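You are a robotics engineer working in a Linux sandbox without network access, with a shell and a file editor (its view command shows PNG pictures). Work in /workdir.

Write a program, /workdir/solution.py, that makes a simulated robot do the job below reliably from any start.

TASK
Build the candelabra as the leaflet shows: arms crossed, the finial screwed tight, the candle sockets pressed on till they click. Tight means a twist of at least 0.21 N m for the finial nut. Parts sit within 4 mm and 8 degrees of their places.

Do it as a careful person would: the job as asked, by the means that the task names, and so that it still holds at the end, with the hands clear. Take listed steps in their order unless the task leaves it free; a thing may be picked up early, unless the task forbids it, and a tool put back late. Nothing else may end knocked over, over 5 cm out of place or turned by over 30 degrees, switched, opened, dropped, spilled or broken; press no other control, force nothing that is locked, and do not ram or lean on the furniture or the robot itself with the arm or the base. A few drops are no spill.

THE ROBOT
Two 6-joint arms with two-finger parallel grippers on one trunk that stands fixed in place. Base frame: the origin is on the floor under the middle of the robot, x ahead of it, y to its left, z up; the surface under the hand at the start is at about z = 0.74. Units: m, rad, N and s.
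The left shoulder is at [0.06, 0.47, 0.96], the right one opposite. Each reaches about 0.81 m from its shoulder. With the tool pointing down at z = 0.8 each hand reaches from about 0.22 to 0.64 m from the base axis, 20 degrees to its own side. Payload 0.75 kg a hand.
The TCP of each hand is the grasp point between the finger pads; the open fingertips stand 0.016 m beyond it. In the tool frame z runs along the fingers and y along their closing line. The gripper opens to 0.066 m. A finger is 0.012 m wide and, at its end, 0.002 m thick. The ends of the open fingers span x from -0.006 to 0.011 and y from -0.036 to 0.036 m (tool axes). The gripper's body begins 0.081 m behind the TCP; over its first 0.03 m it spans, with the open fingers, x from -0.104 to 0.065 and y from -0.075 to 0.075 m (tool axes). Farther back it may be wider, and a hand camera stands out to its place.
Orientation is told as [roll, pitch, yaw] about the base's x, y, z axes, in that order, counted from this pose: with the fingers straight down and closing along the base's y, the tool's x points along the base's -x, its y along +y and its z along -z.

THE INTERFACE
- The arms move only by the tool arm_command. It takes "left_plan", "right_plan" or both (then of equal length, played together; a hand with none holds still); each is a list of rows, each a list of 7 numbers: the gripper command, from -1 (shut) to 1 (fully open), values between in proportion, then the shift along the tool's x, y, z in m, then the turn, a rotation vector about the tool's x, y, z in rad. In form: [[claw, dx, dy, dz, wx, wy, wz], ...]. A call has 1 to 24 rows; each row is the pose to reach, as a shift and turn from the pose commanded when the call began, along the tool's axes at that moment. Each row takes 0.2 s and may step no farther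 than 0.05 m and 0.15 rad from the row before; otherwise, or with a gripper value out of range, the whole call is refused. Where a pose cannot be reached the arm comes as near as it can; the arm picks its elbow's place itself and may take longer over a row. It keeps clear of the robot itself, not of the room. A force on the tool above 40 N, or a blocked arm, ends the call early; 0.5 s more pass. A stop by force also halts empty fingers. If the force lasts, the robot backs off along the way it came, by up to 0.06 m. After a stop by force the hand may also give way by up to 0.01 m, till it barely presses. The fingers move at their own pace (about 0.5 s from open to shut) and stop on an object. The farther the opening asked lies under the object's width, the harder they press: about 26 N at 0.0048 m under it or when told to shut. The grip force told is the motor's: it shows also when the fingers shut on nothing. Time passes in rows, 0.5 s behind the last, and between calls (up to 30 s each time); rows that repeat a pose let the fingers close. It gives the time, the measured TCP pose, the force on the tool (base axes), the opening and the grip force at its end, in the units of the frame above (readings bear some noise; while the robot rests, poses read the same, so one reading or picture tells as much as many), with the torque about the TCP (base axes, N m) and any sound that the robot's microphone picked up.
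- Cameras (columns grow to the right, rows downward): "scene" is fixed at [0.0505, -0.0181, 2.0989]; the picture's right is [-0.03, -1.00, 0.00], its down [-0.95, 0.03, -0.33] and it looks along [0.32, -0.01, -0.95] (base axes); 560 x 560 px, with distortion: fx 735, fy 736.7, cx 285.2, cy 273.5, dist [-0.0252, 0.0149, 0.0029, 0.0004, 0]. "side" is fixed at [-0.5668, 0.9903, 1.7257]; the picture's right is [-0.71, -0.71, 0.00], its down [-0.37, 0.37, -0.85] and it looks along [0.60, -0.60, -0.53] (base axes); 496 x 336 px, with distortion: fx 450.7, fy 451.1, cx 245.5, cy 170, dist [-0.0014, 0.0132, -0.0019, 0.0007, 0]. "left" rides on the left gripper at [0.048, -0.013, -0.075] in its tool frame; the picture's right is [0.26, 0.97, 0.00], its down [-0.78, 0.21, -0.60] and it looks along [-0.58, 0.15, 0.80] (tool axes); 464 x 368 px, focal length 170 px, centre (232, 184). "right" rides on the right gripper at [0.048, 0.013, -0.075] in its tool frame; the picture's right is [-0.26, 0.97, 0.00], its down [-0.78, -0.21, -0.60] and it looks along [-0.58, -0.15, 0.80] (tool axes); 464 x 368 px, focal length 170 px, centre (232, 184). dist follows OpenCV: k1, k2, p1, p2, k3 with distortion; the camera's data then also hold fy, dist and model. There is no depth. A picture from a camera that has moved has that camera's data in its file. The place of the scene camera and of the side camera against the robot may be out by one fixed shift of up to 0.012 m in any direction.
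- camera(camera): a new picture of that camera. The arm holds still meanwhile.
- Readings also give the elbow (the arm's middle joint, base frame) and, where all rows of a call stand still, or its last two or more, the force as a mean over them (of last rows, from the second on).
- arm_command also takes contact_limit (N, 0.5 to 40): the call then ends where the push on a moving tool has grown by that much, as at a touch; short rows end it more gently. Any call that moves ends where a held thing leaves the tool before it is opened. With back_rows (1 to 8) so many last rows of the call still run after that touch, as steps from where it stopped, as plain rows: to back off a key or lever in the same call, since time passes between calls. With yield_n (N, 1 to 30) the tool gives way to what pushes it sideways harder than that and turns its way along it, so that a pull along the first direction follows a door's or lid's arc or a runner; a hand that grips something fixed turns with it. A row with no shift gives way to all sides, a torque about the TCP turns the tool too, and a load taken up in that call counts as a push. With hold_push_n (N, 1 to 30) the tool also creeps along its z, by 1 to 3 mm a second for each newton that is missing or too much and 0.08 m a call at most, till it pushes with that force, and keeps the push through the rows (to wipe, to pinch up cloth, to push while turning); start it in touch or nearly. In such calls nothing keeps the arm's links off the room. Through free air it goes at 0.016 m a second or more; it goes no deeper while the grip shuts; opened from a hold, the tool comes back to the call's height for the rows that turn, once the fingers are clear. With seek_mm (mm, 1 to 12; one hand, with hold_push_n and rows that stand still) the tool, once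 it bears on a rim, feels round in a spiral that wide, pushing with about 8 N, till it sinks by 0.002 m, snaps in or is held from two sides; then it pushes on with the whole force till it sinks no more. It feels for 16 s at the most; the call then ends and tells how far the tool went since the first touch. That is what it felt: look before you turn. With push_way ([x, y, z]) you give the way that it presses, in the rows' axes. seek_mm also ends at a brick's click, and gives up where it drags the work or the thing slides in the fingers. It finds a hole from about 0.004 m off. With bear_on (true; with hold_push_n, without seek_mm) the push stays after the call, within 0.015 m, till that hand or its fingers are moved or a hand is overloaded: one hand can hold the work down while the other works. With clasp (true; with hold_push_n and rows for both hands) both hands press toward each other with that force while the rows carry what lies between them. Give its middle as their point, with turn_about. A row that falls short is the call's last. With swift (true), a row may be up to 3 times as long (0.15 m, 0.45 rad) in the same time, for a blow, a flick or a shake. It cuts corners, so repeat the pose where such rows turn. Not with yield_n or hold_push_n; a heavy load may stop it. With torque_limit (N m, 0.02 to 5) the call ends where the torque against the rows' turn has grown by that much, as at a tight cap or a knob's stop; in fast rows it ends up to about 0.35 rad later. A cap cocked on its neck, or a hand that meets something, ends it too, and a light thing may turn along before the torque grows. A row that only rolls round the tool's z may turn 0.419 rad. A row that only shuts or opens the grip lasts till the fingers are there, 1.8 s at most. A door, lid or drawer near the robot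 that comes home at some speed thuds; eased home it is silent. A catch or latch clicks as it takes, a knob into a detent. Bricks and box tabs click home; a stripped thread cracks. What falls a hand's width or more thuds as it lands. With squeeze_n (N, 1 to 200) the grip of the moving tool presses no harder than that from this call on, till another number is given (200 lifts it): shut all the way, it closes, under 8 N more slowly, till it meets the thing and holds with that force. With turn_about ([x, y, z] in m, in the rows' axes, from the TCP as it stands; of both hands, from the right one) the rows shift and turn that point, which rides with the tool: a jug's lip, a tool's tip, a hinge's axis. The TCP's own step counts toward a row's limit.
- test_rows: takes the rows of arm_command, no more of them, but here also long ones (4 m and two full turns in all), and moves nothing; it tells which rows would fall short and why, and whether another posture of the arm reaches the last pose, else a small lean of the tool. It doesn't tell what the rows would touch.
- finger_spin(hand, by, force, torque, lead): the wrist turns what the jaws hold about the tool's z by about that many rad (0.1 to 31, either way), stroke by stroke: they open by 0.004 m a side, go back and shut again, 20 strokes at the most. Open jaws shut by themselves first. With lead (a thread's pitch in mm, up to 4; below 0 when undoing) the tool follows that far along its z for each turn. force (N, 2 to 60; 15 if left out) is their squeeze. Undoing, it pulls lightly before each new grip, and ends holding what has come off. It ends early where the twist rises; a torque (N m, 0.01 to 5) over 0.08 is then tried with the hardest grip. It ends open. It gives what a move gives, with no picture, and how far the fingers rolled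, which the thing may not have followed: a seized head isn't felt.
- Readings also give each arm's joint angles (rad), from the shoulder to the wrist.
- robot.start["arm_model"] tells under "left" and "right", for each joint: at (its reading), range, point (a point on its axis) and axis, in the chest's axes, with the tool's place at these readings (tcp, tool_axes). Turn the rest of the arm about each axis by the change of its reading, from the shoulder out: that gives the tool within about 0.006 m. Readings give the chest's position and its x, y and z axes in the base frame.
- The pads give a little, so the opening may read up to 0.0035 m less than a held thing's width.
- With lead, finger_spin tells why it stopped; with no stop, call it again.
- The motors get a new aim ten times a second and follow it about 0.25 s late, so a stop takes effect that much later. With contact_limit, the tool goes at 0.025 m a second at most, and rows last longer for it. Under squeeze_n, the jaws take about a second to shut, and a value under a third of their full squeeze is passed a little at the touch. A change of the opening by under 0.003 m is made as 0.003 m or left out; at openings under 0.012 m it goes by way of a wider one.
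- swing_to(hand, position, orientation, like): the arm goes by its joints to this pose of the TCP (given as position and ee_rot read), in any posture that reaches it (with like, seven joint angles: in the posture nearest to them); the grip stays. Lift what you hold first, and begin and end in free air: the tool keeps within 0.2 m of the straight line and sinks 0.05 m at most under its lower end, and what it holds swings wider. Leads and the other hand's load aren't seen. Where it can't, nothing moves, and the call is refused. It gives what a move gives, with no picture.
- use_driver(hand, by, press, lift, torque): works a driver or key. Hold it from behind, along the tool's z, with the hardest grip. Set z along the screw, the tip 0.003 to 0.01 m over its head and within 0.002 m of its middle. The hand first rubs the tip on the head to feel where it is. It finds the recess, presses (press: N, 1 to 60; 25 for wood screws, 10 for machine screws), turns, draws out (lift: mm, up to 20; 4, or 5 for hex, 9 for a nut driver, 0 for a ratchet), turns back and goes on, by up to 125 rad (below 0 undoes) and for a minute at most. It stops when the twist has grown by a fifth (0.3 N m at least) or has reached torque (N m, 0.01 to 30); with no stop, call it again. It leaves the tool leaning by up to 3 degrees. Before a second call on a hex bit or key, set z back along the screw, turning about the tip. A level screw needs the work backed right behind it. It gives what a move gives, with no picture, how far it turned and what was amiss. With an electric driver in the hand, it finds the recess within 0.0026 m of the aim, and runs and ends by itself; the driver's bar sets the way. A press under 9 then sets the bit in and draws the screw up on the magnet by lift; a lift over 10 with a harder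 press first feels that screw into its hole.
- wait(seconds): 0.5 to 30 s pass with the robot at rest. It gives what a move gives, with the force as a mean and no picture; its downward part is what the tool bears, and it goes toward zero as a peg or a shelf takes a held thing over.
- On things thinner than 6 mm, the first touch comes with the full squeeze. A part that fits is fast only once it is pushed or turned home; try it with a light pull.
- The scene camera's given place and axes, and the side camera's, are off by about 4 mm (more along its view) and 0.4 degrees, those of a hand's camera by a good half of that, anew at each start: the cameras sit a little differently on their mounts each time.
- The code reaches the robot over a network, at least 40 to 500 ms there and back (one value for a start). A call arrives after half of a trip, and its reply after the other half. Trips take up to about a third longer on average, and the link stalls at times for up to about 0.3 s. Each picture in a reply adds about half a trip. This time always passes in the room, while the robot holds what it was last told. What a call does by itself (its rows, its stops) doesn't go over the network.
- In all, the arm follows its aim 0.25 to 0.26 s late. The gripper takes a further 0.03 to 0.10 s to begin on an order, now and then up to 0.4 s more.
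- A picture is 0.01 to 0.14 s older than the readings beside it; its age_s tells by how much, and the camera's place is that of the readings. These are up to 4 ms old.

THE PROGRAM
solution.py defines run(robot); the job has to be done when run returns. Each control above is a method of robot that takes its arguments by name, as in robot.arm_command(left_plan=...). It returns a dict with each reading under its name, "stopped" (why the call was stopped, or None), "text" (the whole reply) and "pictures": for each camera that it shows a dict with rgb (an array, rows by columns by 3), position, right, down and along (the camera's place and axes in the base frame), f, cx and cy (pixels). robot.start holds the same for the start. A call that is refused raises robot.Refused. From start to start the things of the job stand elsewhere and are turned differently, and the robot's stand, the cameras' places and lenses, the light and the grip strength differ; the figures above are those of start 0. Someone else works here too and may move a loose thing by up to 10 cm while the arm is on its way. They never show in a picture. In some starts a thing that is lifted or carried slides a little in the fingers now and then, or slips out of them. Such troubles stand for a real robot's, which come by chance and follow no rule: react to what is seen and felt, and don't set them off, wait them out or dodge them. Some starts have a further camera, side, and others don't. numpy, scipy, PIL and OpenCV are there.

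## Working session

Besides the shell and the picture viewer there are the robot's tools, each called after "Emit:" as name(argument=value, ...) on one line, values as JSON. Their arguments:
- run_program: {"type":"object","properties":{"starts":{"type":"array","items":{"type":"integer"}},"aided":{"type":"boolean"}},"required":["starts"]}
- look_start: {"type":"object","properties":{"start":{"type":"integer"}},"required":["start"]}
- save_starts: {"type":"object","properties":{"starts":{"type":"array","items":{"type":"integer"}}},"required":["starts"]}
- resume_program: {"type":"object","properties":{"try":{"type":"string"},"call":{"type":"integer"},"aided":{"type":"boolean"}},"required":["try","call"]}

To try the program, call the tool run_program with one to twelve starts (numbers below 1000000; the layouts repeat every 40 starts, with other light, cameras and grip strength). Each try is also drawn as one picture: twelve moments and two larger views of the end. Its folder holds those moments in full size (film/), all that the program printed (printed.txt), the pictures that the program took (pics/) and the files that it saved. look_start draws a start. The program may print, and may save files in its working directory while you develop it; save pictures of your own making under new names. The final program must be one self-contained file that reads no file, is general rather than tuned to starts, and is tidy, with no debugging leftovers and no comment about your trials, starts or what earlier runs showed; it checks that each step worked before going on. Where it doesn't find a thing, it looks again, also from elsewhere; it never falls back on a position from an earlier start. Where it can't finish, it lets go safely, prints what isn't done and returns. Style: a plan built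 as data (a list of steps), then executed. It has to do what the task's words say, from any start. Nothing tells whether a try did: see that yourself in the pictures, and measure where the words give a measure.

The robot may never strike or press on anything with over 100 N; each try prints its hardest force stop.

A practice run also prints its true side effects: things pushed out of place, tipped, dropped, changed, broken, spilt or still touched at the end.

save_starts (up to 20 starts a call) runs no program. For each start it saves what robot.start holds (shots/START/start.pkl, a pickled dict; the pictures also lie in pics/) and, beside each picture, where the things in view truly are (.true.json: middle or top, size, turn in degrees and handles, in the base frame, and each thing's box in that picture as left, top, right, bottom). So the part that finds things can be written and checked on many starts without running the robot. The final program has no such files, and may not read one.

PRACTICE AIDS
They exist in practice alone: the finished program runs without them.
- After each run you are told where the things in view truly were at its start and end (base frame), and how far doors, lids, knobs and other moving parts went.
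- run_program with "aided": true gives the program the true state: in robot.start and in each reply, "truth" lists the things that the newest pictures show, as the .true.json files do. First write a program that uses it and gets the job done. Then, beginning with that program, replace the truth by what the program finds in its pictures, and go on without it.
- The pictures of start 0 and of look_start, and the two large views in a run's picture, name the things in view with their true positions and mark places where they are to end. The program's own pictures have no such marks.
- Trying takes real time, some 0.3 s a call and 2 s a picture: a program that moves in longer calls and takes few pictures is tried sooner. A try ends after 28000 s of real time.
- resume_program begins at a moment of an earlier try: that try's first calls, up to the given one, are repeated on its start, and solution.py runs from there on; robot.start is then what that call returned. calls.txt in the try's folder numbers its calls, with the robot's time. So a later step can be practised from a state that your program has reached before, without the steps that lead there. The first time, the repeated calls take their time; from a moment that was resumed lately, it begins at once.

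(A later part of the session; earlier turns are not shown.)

```bash
cd /workdir; ls; wc -l src/*.py; cat src/a_base.py src/b_vision.py
```

```text
an1.py
an2.py
an3.py
an4.py
an5.py
an6.py
an7.py
dev
ed.py
exp1.py
fitk.py
kin.py
lay.py
lg.py
lk.py
mf.py
mi.py
mk.py
mos.py
mv.py
off.py
pics
rect.py
runs
sc.py
sfm.py
shots
show.py
solution.py
src
st.py
start0
stats.py
t.py
t1.py
t10.py
t11.py
t12.py
t13.py
t14.py
t15.py
t16.py
t17.py
t18.py
t19.py
t2.py
t20.py
t21.py
t22.py
t23.py
t24.py
t25.py
t26.py
t27.py
t28.py
t29.py
t3.py
t30.py
t31.py
t32.py
t33.py
t34.py
t35.py
t36.py
t37.py
t38.py
t39.py
t4.py
t5.py
t6.py
t7.py
t8.py
t9.py
t_cal.py
t_det.py
t_e.py
t_f.py
t_plan.py
t_rim.py
t_rim2.py
truecam.py
v
    70 src/a_base.py
   543 src/b_vision.py
   312 src/c_arm.py
   452 src/d_bench.py
   213 src/e_hands.py
   412 src/f_job.py
    70 src/g_run.py
  2072 total
"""Build the candelabra of the leaflet with two arms.

The parts are found in the scene camera's picture and then serve as landmarks to calibrate both arms and
their cameras. The job itself is the list PLAN, which is worked off step by step; every step is checked.
"""
import collections
import contextlib
import functools
import itertools

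import cv2
import numpy as np
from scipy.optimize import least_squares, linear_sum_assignment
from scipy.spatial.transform import Rotation

TABLE = 0.74
UP = np.array([0.0, 0.0, 1.0])
DOWNWARD = np.diag([-1.0, 1.0, -1.0])


class Failed(Exception):
    """A step did not work; it may be tried again."""


# ---------------------------------------------------------------- geometry

def turn(vector):
    return cv2.Rodrigues(np.asarray(vector, float))[0]


def turn_of(matrix):
    return Rotation.from_matrix(matrix).as_rotvec()


def rz(angle):
    c, s = np.cos(angle), np.sin(angle)
    return np.array([[c, -s, 0], [s, c, 0], [0, 0, 1]])


def ry(angle):
    c, s = np.cos(angle), np.sin(angle)
    return np.array([[c, 0, s], [0, 1, 0], [-s, 0, c]])


def wrap(angle, period=2 * np.pi):
    return (angle + period / 2) % period - period / 2


def level(angle):
    """The horizontal unit vector at this angle."""
    return np.array([np.cos(angle), np.sin(angle), 0.0])


def bearing(vector):
    return np.arctan2(vector[1], vector[0])


def apart(a, b):
    """The horizontal distance between two points."""
    return np.hypot(a[0] - b[0], a[1] - b[1])


def attitude(heading, lean=0.0):
    """Tool axes: fingers down, then leaned forward along the heading; they close across it."""
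    return rz(heading) @ ry(-lean) @ DOWNWARD


def ramp(value, low, high):
    return np.clip((value - low) / (high - low), 0, 1)


# ---------------------------------------------------------------- the parts

def annulus(inner, outer, *centres):
    return lambda u, v: np.any([abs(np.hypot(u - c, v) - (inner + outer) / 2) <= (outer - inner) / 2
                                for c in centres or (0,)], axis=0)


def strips(u0, u1, v0, v1):
    return lambda u, v: (abs(u) >= u0) & (abs(u) <= u1) & (abs(v) >= v0) & (abs(v) <= v1)


@functools.cache
def scatter(region):
    """Points all over a region."""
    points = np.random.default_rng(0).uniform(-0.12, 0.12, (2, 60000))
    return points.T[region(*points)]


def rectangle(u, v, z):
    corners = [(u, v, z), (-u, v, z), (-u, -v, z), (u, -v, z)]
    return list(zip(corners, corners[1:] + corners[:1]))


def solid(*circles, sides=28, x=0.0):
    """The corners of the convex solid that these circles (radius, height) span."""
    angles = (np.arange(sides) + 0.5) * 2 * np.pi / sides
    return np.vstack([np.c_[x + r * np.cos(angles), r * np.sin(angles), z + 0 * angles] for r, z in circles])


PIN, FLANGE, PIN_TOP, CUP = 0.095, 0.031, 0.047, 0.034
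COLLAR, SQUARE_TOP, ROD_TOP = 0.034, 0.154, 0.169
WITHIN_REACH = (0.14, -0.66), (0.8, 0.62)
CANDLE_HOLES = (-0.078, -0.026, 0.026, 0.078)
MAT, GREY, PURPLE, PINK, WARM, BRIGHT, DIM, SOLID = range(8)

# Each kind of part, upright with its origin under its middle:
#   rims   circles (radius, height, offset along x) and
#   lines  straight edges that show from above,
#   hulls  convex solids whose outlines show,
#   close  those whose outlines show only in the hand,
#   zones  what a map from above shows at a height round it (tone, height, region),
#   body   upright cylinders (offset along x, radius, height) that enclose it,
#   grip   its width between the fingers, the height at which they hold it and how far beyond the TCP that is,
#   leans  how far the hand may lean for that, if not as it likes,
#   period the turn after which it looks the same, if it is not round,
#   rough  how far its facets stray from a round outline.
# One that may fall over also has
#   tilts  the angles at which it comes to rest,
#   sides  the solids,
#   flanks the straight edges to either side and
#   soles  the circles underneath that show then,
#   fallen its zones when it lies on its side,
#   rights the tilt from which it falls upright when let go, if no hand can turn it all the way.
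BEAD = dict(hulls=[solid((0.0117, 0.028), (0.018, 0.019), (0.018, 0.009))], rims=[(0.006, 0.028, 0)], rough=0.0005,
            body=[(0, 0.019, 0.028)], grip=(0.037, 0.014, 0.008), tilts=(0.96, np.pi / 2), soles=[(0.006, 0, 0)],
            sides=[solid((0.0117, 0.028), (0.018, 0.019), (0.018, 0.009), (0.0117, 0))])
GEM = solid((0.012, 0.0135), (0.0144, 0.02), (0.0144, 0.029), (0.0015, 0.044))
PINS = [solid((0.0035, FLANGE + 0.003), (0.0035, PIN_TOP), sides=12, x=x) for x in (-PIN, PIN)]
BENDS = [[(0.016, 0.005, 0.0285 - r)] + [(0.0705 + r * np.sin(a), 0.005, 0.0285 - r * np.cos(a)) for a in np.arange(5) / 3]
         for r in (0.019, 0.0275)]
KINDS = {
    'foot': dict(rims=[(0.07, 0.014, 0), (0.03, 0.023, 0)], grip=(0.009, 0.058, 0.005), leans=(0.75, 0.85, 0.95),
                 body=[(0, 0.07, 0.014), (0, 0.03, 0.024), (0, 0.014, COLLAR)],
                 zones=[(GREY, 0.012, annulus(0, 0.064)), (BRIGHT, 0.012, annulus(0.02, 0.06)),
                        (MAT, 0.008, annulus(0.076, 0.083))]),
    'rod': dict(hulls=[solid((0.0053, COLLAR), (0.0053, SQUARE_TOP - 0.001), sides=4),
                       solid((0.0025, SQUARE_TOP + 0.004), (0.0025, ROD_TOP), sides=12)], body=[(0, 0.005, ROD_TOP)]),
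    'rack': dict(lines=rectangle(0.105, 0.0275, 0.025), period=np.pi,
                 body=[(x, 0.0275, 0.025) for x in np.linspace(-0.088, 0.088, 11)],
                 zones=[(WARM, 0.025, strips(0, 0.1, 0, 0.022)), (MAT, 0.02, strips(0, 0.1, 0.035, 0.042)),
                        (MAT, 0.02, strips(0.112, 0.12, 0, 0.025))]),
    'arm': dict(rims=[(0.0145, 0.014, 0), (0.011, FLANGE, -PIN), (0.011, FLANGE, PIN)], hulls=PINS,
                lines=rectangle(0.004, 0.004, 0.014) + [((0.016 * s, y, 0.011), (0.062 * s, y, 0.011))
                                                        for s in (-1, 1) for y in (-0.006, 0.006)],
                period=np.pi, grip=(0.029, 0.009, 0.009), leans=(0, 0.15, 0.3, 0.45),
                body=[(0, 0.0145, 0.014)] + [(x * s, r, h) for s in (-1, 1) for x, r, h in (
                    (0.022, 0.007, 0.012), (0.034, 0.007, 0.012), (0.046, 0.007, 0.012), (0.058, 0.007, 0.012),
                    (0.07, 0.007, 0.016), (0.08, 0.007, 0.024), (PIN, 0.011, FLANGE), (PIN, 0.004, PIN_TOP))],
                zones=[(GREY, 0.011, strips(0, 0.066, 0, 0.004)), (MAT, 0.011, strips(0.022, 0.07, 0.011, 0.016)),
                       (GREY, 0.014, annulus(0.007, 0.012)), (GREY, FLANGE, annulus(0, 0.009, -PIN, PIN))],
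                tilts=(np.pi / 2, 1.77), rights=0.7, soles=[(0.0145, 0, 0)],
                sides=[solid((0.0145, 0), (0.0145, 0.014)), *PINS],
                flanks=[np.multiply(line, (x, y, 1)) for bend in BENDS for line in zip(bend, bend[1:])
                        for x in (-1, 1) for y in (-1, 1)],
                fallen=[(GREY, 0.02, strips(0, 0.066, 0, 0.003)), (MAT, 0.015, strips(0, 0.055, 0.013, 0.018)),
                        (MAT, 0.015, strips(0.095, 0.11, 0, 0.003))]),
    'pin': dict(rims=[(0.011, 0, 0)], hulls=[solid((0.0035, 0.003), (0.0035, PIN_TOP - FLANGE), sides=12)],
                body=[(0, 0.0035, PIN_TOP - FLANGE)]),
    'purple bead': dict(BEAD, zones=[(PURPLE, 0.018, annulus(0.011, 0.016)), (MAT, 0.016, annulus(0.024, 0.028))]),
    'pink bead': dict(BEAD, zones=[(PINK, 0.018, annulus(0.011, 0.016)), (MAT, 0.016, annulus(0.024, 0.028))]),
    'finial': dict(hulls=[GEM], sides=[np.vstack([GEM, solid((0.011, 0))])], tilts=(1.4, np.pi / 2, 2.28),
                   body=[(0, 0.015, 0.044)], grip=(0.028, 0.0245, 0.005), leans=(0,), rough=0.0006,
                   zones=[(PINK, 0.026, annulus(0, 0.011)), (MAT, 0.024, annulus(0.02, 0.024))],
                   soles=[(0.011, 0, 0), (0.0025, 0, 0)],
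                   fallen=[(PINK, 0.018, annulus(0, 0.01, -0.004)), (GREY, 0.02, annulus(0, 0.006, 0.015)),
                           (MAT, 0.015, strips(0, 0.02, 0.02, 0.024))]),
    'spacer': dict(rims=[(0.0158, 0.013, 0), (0.006, 0.013, 0)], body=[(0, 0.016, 0.013)], grip=(0.03, 0.009, 0.009),
                   zones=[(GREY, 0.013, annulus(0.008, 0.013)), (BRIGHT, 0.013, annulus(0.008, 0.012)),
                          (DIM, 0.013, annulus(0, 0.003)), (MAT, 0.012, annulus(0.021, 0.025))],
                   tilts=(np.pi / 2,), sides=[solid((0.0158, 0), (0.0158, 0.013))], soles=[(0.0158, 0, 0), (0.006, 0, 0)],
                   fallen=[(SOLID, 0.028, strips(0, 0.004, 0, 0.01)), (MAT, 0.016, annulus(0.022, 0.026))]),
    'ring': dict(rims=[(0.0255, 0.014, 0), (0.0228, 0.014, 0), (0.004, 0.005, 0)], body=[(0, 0.026, 0.014)],
                 grip=(0.051, 0.009, 0.009),
                 zones=[(GREY, 0.008, annulus(0.008, 0.017)), (GREY, 0.012, annulus(0.018, 0.023)),
                        (MAT, 0.012, annulus(0.032, 0.037))], tilts=(np.pi,), rights=1.4,
                 sides=[solid((0.0255, 0.014), (0.0255, 0.005), (0.014, 0))], soles=[(0.0255, 0.005, 0), (0.004, 0, 0)]),
    'socket': dict(rims=[(0.014, CUP, 0), (0.0108, CUP, 0)], body=[(0, 0.014, CUP)], grip=(0.027, 0.026, 0.006),
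                   zones=[(GREY, CUP, annulus(0.009, 0.012)), (GREY, 0.03, annulus(0, 0.006)),
                          (MAT, CUP, annulus(0.018, 0.022))], tilts=(1.31, np.pi / 2, np.pi),
                   close=[solid((0.011, 0), (0.0135, 0.016), (0.0135, CUP))],
                   sides=[solid((0.0105, 0), (0.014, 0.014), (0.014, CUP))], soles=[(0.0105, 0, 0), (0.0035, 0, 0)],
                   fallen=[(SOLID, 0.022, strips(0, 0.014, 0, 0.007)), (MAT, 0.015, strips(0, 0.018, 0.02, 0.024)),
                           (MAT, 0.015, strips(0.024, 0.028, 0, 0.012))]),
    'candle': dict(hulls=[solid((0.01, 0), (0.01, 0.089))], rims=[(0.01, 0.089, 0)], grip=(0.02, 0.066, 0.006),
                   body=[(0, 0.01, 0.089), (0, 0.004, 0.109)], tilts=(np.pi / 2,), soles=[(0.01, 0, 0)],
                   zones=[*[(SOLID, z, annulus(0, 0.007)) for z in (0.055, 0.02, 0.089)], (BRIGHT, 0.089, annulus(0.004, 0.009))],
                   sides=[solid((0.01, 0), (0.01, 0.089)), solid((0.003, 0.094), (0.0035, 0.099), (0.0005, 0.109))],
                   fallen=[(SOLID, 0.015, strips(0, 0.042, 0, 0.006)), (MAT, 0.01, strips(0, 0.045, 0.015, 0.019)),
                           (MAT, 0.01, strips(0.052, 0.058, 0.007, 0.012))]),
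}


class Part:
    def __init__(self, kind, position, axes=None):
        self.kind, self.shape = kind, KINDS[kind]
        self.p = np.array(position, float)
        self.R = np.eye(3) if axes is None else axes

    @property
    def yaw(self):
        return bearing(self.R[:, 0])

    @property
    def upright(self):
        return bool(self.R[2, 2] > 0.9)

    def at(self, x=0.0, z=0.0):
        return self.p + self.R @ [x, 0, z]

    @property
    def middle(self):
        return self.at(0, self.shape['body'][0][2] / 2)

    def moved(self, position, axes=None):
        return Part(self.kind, position, self.R if axes is None else axes)

    def zones(self, count):
        """For each of the part's zones: its tone, and up to so many points in it."""
        for tone, height, region in self.shape['zones']:
            yield tone, self.at(0, height) + scatter(region)[:count] @ self.R.T[:2]

    def outline(self, view):
        """Points on the edges that the part shows in this view, and the edges' directions there."""
        points, along = [np.zeros((0, 3))], [np.zeros((0, 3))]
        _, side, eye = (view.c - self.p) @ self.R
        for radius, z, x in [rim for rim in self.shape.get('rims', ()) if eye > rim[1]] + \
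                [rim for rim in self.shape.get('soles', ()) if eye < rim[1]]:
            angles = np.linspace(0, 2 * np.pi, int(12 + 1500 * radius), endpoint=False)
            c, s = np.cos(angles), np.sin(angles)
            points.append(np.c_[x + radius * c, radius * s, z + 0 * c])
            along.append(np.c_[-s, c, 0 * c])
        lines = list(self.shape.get('lines', ())) if self.upright else \
            [(a, b) for a, b in self.shape.get('flanks', ()) if a[1] * side > 0]
        close = self.shape.get('close', ()) if np.linalg.norm(view.c - self.p) < 0.135 else ()
        for cloud in self.shape.get('hulls' if self.upright else 'sides', close):
            pixels = np.float32(view.project(self.p + cloud @ self.R.T))
            corners = cloud[cv2.convexHull(pixels, returnPoints=False)[:, 0]]
            lines += zip(corners, np.roll(corners, 1, axis=0))
        for a, b in lines:
            step = np.subtract(b, a)
            count = int(np.linalg.norm(step) / 0.004) + 1
            points.append(a + np.outer((np.arange(count) + 0.5) / count, step))
            along.append(np.tile(step / np.linalg.norm(step), (count, 1)))
        return self.p + np.vstack(points) @ self.R.T, np.vstack(along) @ self.R.T


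def hinge(kind):
    """The part's own axis about which it falls over."""
    return np.eye(3)[0 if kind == 'arm' else 1]


def tipped(kind, yaw, tilt):
    return rz(yaw) @ turn(-tilt * hinge(kind))


def resting(kind, place, axes):
    """A part that rests on the table with these axes and with its middle over this place."""
    part = Part(kind, np.zeros(3), axes)
    lowest = 0 if axes[2, 2] > 0.999 else (np.vstack(part.shape['sides']) @ axes[2]).min()
    return part.moved(np.r_[(place - part.middle)[:2], TABLE - lowest])


# ---------------------------------------------------------------- pictures

class View:
    """A picture from a pinhole camera at c with the axes R; `free` marks where nothing of the robot is."""

    def __init__(self, picture):
        self.f, self.middle = picture['f'], np.array([picture['cx'], picture['cy']]) - 0.5
        self.c = np.array(picture['position'], float)
        self.R = Rotation.from_matrix(np.array([picture[k] for k in ('right', 'down', 'along')]).T).as_matrix()
        rgb = np.float32(picture['rgb'])
        self.free = np.ones(rgb.shape[:2], np.float32)
        if 'dist' in picture:
            def lens(fy):
                return np.array([[self.f, 0, self.middle[0]], [0, fy, self.middle[1]], [0, 0, 1]])
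            rgb, self.free = (cv2.undistort(image, lens(picture['fy']), np.array(picture['dist'], float), None, lens(self.f))
< truncated lines 371-429 >
...[..., 1]) < 0.25)]
        return tones - np.float32(np.median(mat, axis=0) if len(mat) else (0.16, 0, 4.8))

    def without(self, parts):
        """The tones that the picture would have without these parts, but with the bare rack."""
        tones = self.tones() * (1 - self.covered(parts))[..., None]
        for rack in (self.covered([part]) > 0 for part in parts if part.kind == 'rack'):
            tones[rack] = np.median(self.tones()[rack], axis=0)
        return tones

    def colours(self, backdrop=0):
        """How much each pixel looks like MAT, GREY, PURPLE, PINK, WARM, BRIGHT, DIM and anything SOLID. What has the
        tones of the backdrop counts as mat."""
        tones = self.tones()
        green, blue, light = np.moveaxis(tones, 2, 0)
        solid = ramp(np.minimum(*(np.linalg.norm((tones - usual) * [1, 0.5, 0], axis=2) for usual in (0, backdrop))),
                     0.055, 0.115)
        gem = ramp(-green, 0.26, 0.36) * solid
        warm = ramp(-blue, 0.18, 0.3) * (solid - gem)
        pink = gem * ramp(-blue, -0.1, 0.1)
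        return np.float32(np.dstack([1 - solid, solid - gem - warm, gem - pink, pink, warm,
                                     ramp(light, -0.3, 0.2), ramp(-light, -0.55, -0.1), solid]))


class Map:
    """What several views show on level planes over a rectangle of the table."""
    CELL = 0.002

    def __init__(self, views, low, high, backdrop=0):
        self.x, self.y = (np.arange(low[k], high[k], self.CELL) for k in (0, 1))
        self.views = [(view, view.colours(backdrop)) for view in views]
        self.backdrop, self.layers = backdrop, {}

    def layer(self, height):
        if height not in self.layers:
            points = np.stack(np.broadcast_arrays(self.x[:, None], self.y[None, :], TABLE + height), axis=-1)
            total, weights = 0, 1e-6
            for view, colours in self.views:
                pixels, distance = view.project(points), np.linalg.norm(points - view.c, axis=-1)
                steep = ramp((view.c[2] - TABLE - height) / distance, 0.5, 0.9)
                weight = np.float32(view.sample(view.free, pixels) * steep ** 2 * (view.f / distance / 500) ** 2)[..., None]
                total = total + weight * np.dstack([view.sample(colours[..., k:k + 4], pixels) for k in (0, 4)])
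                weights = weights + weight
            self.layers[height] = total / np.maximum(weights, 0.02)
        return self.layers[height]

    def score(self, zones, period=None):
        """For each cell: how well a part with these zones fits there (0 to 1), and its best yaw."""
        grid = np.arange(-64, 65) * self.CELL
        best, yaws = np.zeros((2, len(self.x), len(self.y)), np.float32)
        for yaw in np.arange(0, period, 0.07) if period else [0.0]:
            u, v, _ = np.moveaxis(np.stack(np.broadcast_arrays(grid[:, None], grid[None, :], 0), axis=-1) @ rz(yaw), 2, 0)
            score = 1
            for tone, height, region in zones:
                kernel = np.float32(region(u, v))
                trim = 64 - np.abs(np.argwhere(kernel) - 64).max()
                kernel = kernel[trim:129 - trim, trim:129 - trim]
                score = score * cv2.filter2D(np.ascontiguousarray(self.layer(height)[..., tone]), -1,
                                             kernel / kernel.sum(), borderType=cv2.BORDER_CONSTANT)
            yaws[score > best] = yaw
            best = np.maximum(best, score)
        return cv2.GaussianBlur(best, (0, 0), 0.8), yaws

    def point(self, cell):
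        return np.array([self.x[cell[0]], self.y[cell[1]], TABLE])

    def covered(self, part, margin):
        return np.any([np.hypot(self.x[:, None] - x, self.y[None, :] - y) < radius + margin
                       for x, y, radius, _, _ in cylinders(part)], axis=0)


def cylinders(*parts):
    """Upright cylinders (x, y, radius, bottom, top) that enclose the parts."""
    found = []
    for part in parts:
        for x, radius, height in part.shape['body']:
            if part.upright:
                found.append((*part.at(x)[:2], radius, part.p[2], part.p[2] + height))
            else:
                found += [(*p[:2], radius, p[2] - radius, p[2] + radius)
                          for p in (part.at(x, z) for z in np.linspace(0.008, height - 0.008, 5))]
    return np.array(found).reshape(-1, 5)


@functools.cache
def surface(kind):
    """Points on the bottom and top edges of a part's body."""
    return np.vstack([solid((radius, 0), (radius, height), sides=6, x=x) for x, radius, height in KINDS[kind]['body']])


def unhidden(points, eye, parts):
    """Which of the points are seen from the eye past these parts."""
    x, y, radius, bottom, top = cylinders(*parts).T[:, :, None]
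    ray = eye - points
    first, last = (np.clip((z - points[:, 2]) / np.maximum(ray[:, 2], 1e-4), 0, 1) for z in (bottom, top))
    x, y = x - points[:, 0], y - points[:, 1]
    nearest = np.clip((x * ray[:, 0] + y * ray[:, 1]) / (ray[:, 0] ** 2 + ray[:, 1] ** 2), first, last)
    inside = np.hypot(x - nearest * ray[:, 0], y - nearest * ray[:, 1]) < radius + 0.001
    return ~np.any(inside & (last > first + 0.005), axis=0)


def edges(parts, view, others):
    """The points of the parts' edges that the view shows, and the edges' directions there."""
    found = []
    for part in parts:
        points, along = part.outline(view)
        seen = view.sample(view.free, view.project(points)[None])[0] > 0.99
        seen &= unhidden(points, view.c, [other for other in (*parts, *others) if other is not part])
        found.append((points[seen], along[seen]))
    return [np.vstack(column) for column in zip(*found)]


def edge_profiles(parts, views, freedom, others, span):
    """For the points of the parts' edges: how many pixels each freedom moves them across the edge, the contrast at
    offsets of up to `span` pixels (by default as far as the freedom takes them), and how sharp they can be."""
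    seen, rough = [], parts[0].shape.get('rough', 0.0003)
    for view in views:
        points, along = edges(parts, view, others)
        if len(points) >= 8:
            pixels = view.project(points)
            tangent = view.project(points + 1e-4 * along) - pixels
            tangent /= np.linalg.norm(tangent, axis=1, keepdims=True) + 1e-12
            normal = tangent[:, ::-1] * [1, -1]
            shifted = [view.project(points + 0.01 * (f[:3] + np.cross(f[3:], points - parts[0].p))) for f in freedom]
            seen.append((view, pixels, tangent, normal, ((np.array(shifted) - pixels) * normal).sum(axis=2).T / 0.01,
                         np.hypot(0.5, rough * view.f / np.linalg.norm(points - view.c, axis=1))))
    if not seen:
        return None
    slope, blur = (np.concatenate([entry[k] for entry in seen]) for k in (4, 5))
    span = span or np.clip(np.ceil(1.6 * np.linalg.norm(slope, axis=1).max()), 2, 24)
    offsets, strengths = np.arange(-span - 1, span + 1.01, 0.5), []
    for view, pixels, tangent, normal, _, _ in seen:
        across = pixels[:, None] + offsets[None, :, None] * normal[:, None]
        profile = sum(view.sample(view.rgb, across + k * tangent[:, None]) for k in (-1, 0, 1)) / 3
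        light = profile.mean(axis=2, keepdims=True)
        profile = light + 2.2 * (profile - light)
        strengths.append(np.linalg.norm(profile[:, 2:] - profile[:, :-2], axis=2) / (light.mean(axis=1) + 25))
    return slope, np.vstack(strengths), offsets[1:-1], blur


def fit(parts, views, freedom, others=()):
    """Move the parts as one along `freedom` (rows of a shift and a turn, each as large as it may be off) until their
    edges lie on those of the pictures. Gives the share of the edges that this confirms."""
    freedom, moved, support = np.array(freedom, float), 0, 0.0
    for span in (None, 2.0, 2.0, 1.5):
        profiles = edge_profiles(parts, views, freedom, others, span)
        if profiles is None:
            return 0.0
        slope, strength, offsets, blur = profiles
        rows = np.arange(len(slope))
        if span is None:
            count = (61, 41, 17, 9, 5, 5)[len(freedom) - 1]
            guesses = np.array(list(itertools.product(np.linspace(-1.5, 1.5, count), repeat=len(freedom))))
            cells = np.rint((guesses @ slope.T - offsets[0]) / 0.5).astype(int) + 1
            merit = np.pad(strength / (strength + 0.15), ((0, 0), (1, 1)))[rows, np.clip(cells, 0, len(offsets) + 1)]
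            step = guesses[np.argmax(merit.mean(axis=1) - 0.004 * (guesses ** 2).sum(axis=1))]
        else:
            inner = strength[:, 1:-1]
            peaks = inner * ((inner >= strength[:, :-2]) & (inner > strength[:, 2:]))
            k = np.argmax(peaks * np.exp(-(offsets[1:-1] / span) ** 2), axis=1) + 1
            before, peak, after = strength[rows, k - 1], peaks[rows, k - 1], strength[rows, k + 1]
            error = offsets[k] + 0.25 * (after - before) / np.maximum(2 * peak - before - after, 1e-6) * (peak > 0)
            trust, step = ramp(peak, 0.02, 0.12), np.zeros(len(freedom))
            for _ in range(4):
                weight = trust / (1 + ((error - slope @ step) / blur) ** 2) / 2
                step = np.linalg.solve(slope.T * weight @ slope + np.eye(len(freedom)),
                                       slope.T * weight @ error - moved)
            support = np.mean(ramp(peak, 0.02, 0.06) * (abs(error - slope @ step) < 1.6 * blur))
        moved = moved + step
        pivot, shift, twist = parts[0].p, (step @ freedom)[:3], turn((step @ freedom)[3:])
        for part in parts:
            part.p, part.R = pivot + shift + twist @ (part.p - pivot), twist @ part.R
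    return support


def shifts(*sizes):
    return [np.r_[size * axis, 0, 0, 0] for size, axis in zip(sizes, np.eye(3))]


def turning(axis, size, about=(0, 0, 0)):
    """The freedom to turn about an axis through the point `about`, counted from the part's origin."""
    return np.r_[np.cross(about, axis), axis] * size


def sliding(part, shift):
    """The freedom of a part that rests on the table."""
    freedom = shifts(shift, shift)
    if 'period' in part.shape:
        freedom.append(turning(UP, 12 * shift))
    elif abs(part.R[2, 2]) < 0.9:
        freedom.append(turning(UP, 2.5 * shift / part.shape['body'][0][2], part.middle - part.p))
    return freedom


def tumbling(part, shift):
    """The freedom of a part that may lie anyhow."""
    points = surface(part.kind) @ part.R.T + part.p - part.middle
    return np.array(shifts(shift, shift, shift) + [
        turning(axis, shift / np.linalg.norm(np.cross(points, axis), axis=1).mean(), part.middle - part.p)
        for axis in part.R.T[:2 + ('period' in part.shape)]])


def candidates(chart, kind, taken, count, lying):
    """The best places for a part of this kind, as (score, part), away from the parts `taken`."""
    shape, found = KINDS[kind], []
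    score, yaws = chart.score(shape['fallen'], 2 * np.pi) if lying else chart.score(shape['zones'], shape.get('period'))
    for part in taken:
        score[chart.covered(part, 0.008)] = 0
    for _ in range(count):
        cell = np.unravel_index(np.argmax(score), score.shape)
        part = resting(kind, chart.point(cell), tipped(kind, yaws[cell], np.pi / 2 * lying))
        found.append((float(score[cell]), part))
        score[chart.covered(part, 0.008)] = 0
    return found


def map_round(views, point):
    """A map round a point, in which whatever ground the views show there counts as mat."""
    ground = np.median(np.vstack([view.tones()[view.free > 0] for view in views]), axis=0) if views else 0
    return Map(views, point - 0.16, point + 0.16, ground)


def agreement(part, views, others):
    """How well a part's edges and tone are confirmed by the views that show it, allowing each its own small error."""
    supports = [fit([part.moved(part.p)], [view], shifts(0.001, 0.001), others) for view in views]
    tint = sum(view.tint(part) for view in views) / max(len(views), 1)
    return sum(supports) / max(np.count_nonzero(supports), 1 + (len(views) > 1)) * ramp(tint, 0.1, 0.45)


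def identify(views, guess, others):
    """The pose in which a part near the guess agrees best with the views, as (support, part). If none of those on the
    bare table does, it may be propped up on something."""
    rated, kind, dice = [], guess.kind, np.random.default_rng(0)
    for tilt in (0, *guess.shape.get('tilts', ())):
        step = guess.shape.get('period', np.pi / 6) if 0 < tilt < np.pi else 6
        for yaw in bearing(guess.R @ hinge(kind)) - bearing(hinge(kind)) + np.arange(0, 6, step):
            part = resting(kind, guess.middle, tipped(kind, yaw, tilt))
            fit([part], views, sliding(part, 0.005), others)
            fit([part], views, sliding(part, 0.0015), others)
            rated.append((agreement(part, views, others), part))
    for _ in range(80) if len(views) > 1 and max(support for support, _ in rated) < 0.65 else ():
        rated.sort(key=lambda entry: -entry[0])
        part = rated[min(dice.integers(5), len(rated) - 1)][1]
        freedom = tumbling(part, 0.01)
        leap = dice.normal(size=len(freedom)) @ freedom
        part = part.moved(part.p + leap[:3], turn(leap[3:]) @ part.R)
        part.p[2] = max(part.p[2], resting(kind, part.middle, part.R).p[2])
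        for freedom in (shifts(0.008, 0.008, 0.008), tumbling(part, 0.003), tumbling(part, 0.0015)):
            fit([part], views, freedom, others)
        if part.p[2] > resting(kind, part.middle, part.R).p[2] - 0.004:
            rated.append((agreement(part, views, others) - 0.1, part))
    return max(rated, key=lambda entry: entry[0])

def detect(views, kinds, taken=()):
    """Find one part for each entry of `kinds`, lying as it comes in the kit, as far as the views show them."""
    chart, found, small = Map(views, *WITHIN_REACH), [], []
    for kind in KINDS:
        count = kinds.count(kind)
        for score, part in candidates(chart, kind, [*taken, *found], count + 2, kind == 'finial') if count else ():
            if score > 0.2:
                part.score = score * fit([part], views, sliding(part, 0.002))
                small.append(part)
        if kind in ('foot', 'rack', 'arm'):
            found += sorted(small, key=lambda part: -part.score)[:count]
            small = []
    spots = []
    for part in small:
        spot = next((s for s in spots if apart(s[0].middle, part.middle) < 0.02), None)
        spots.append([part]) if spot is None else spot.append(part)
    wanted = [kind for kind in kinds if kind not in ('foot', 'rack', 'arm')]
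    choice = [[max((p for p in spot if p.kind == kind), key=lambda p: p.score, default=None) for spot in spots]
              for kind in wanted]
    if spots and wanted:
        merit = [[part.score if part else 0 for part in row] for row in choice]
        found += [choice[i][j] for i, j in zip(*linear_sum_assignment(merit, maximize=True)) if choice[i][j]]
    return [part for part in found if part.score > 0.1]
```

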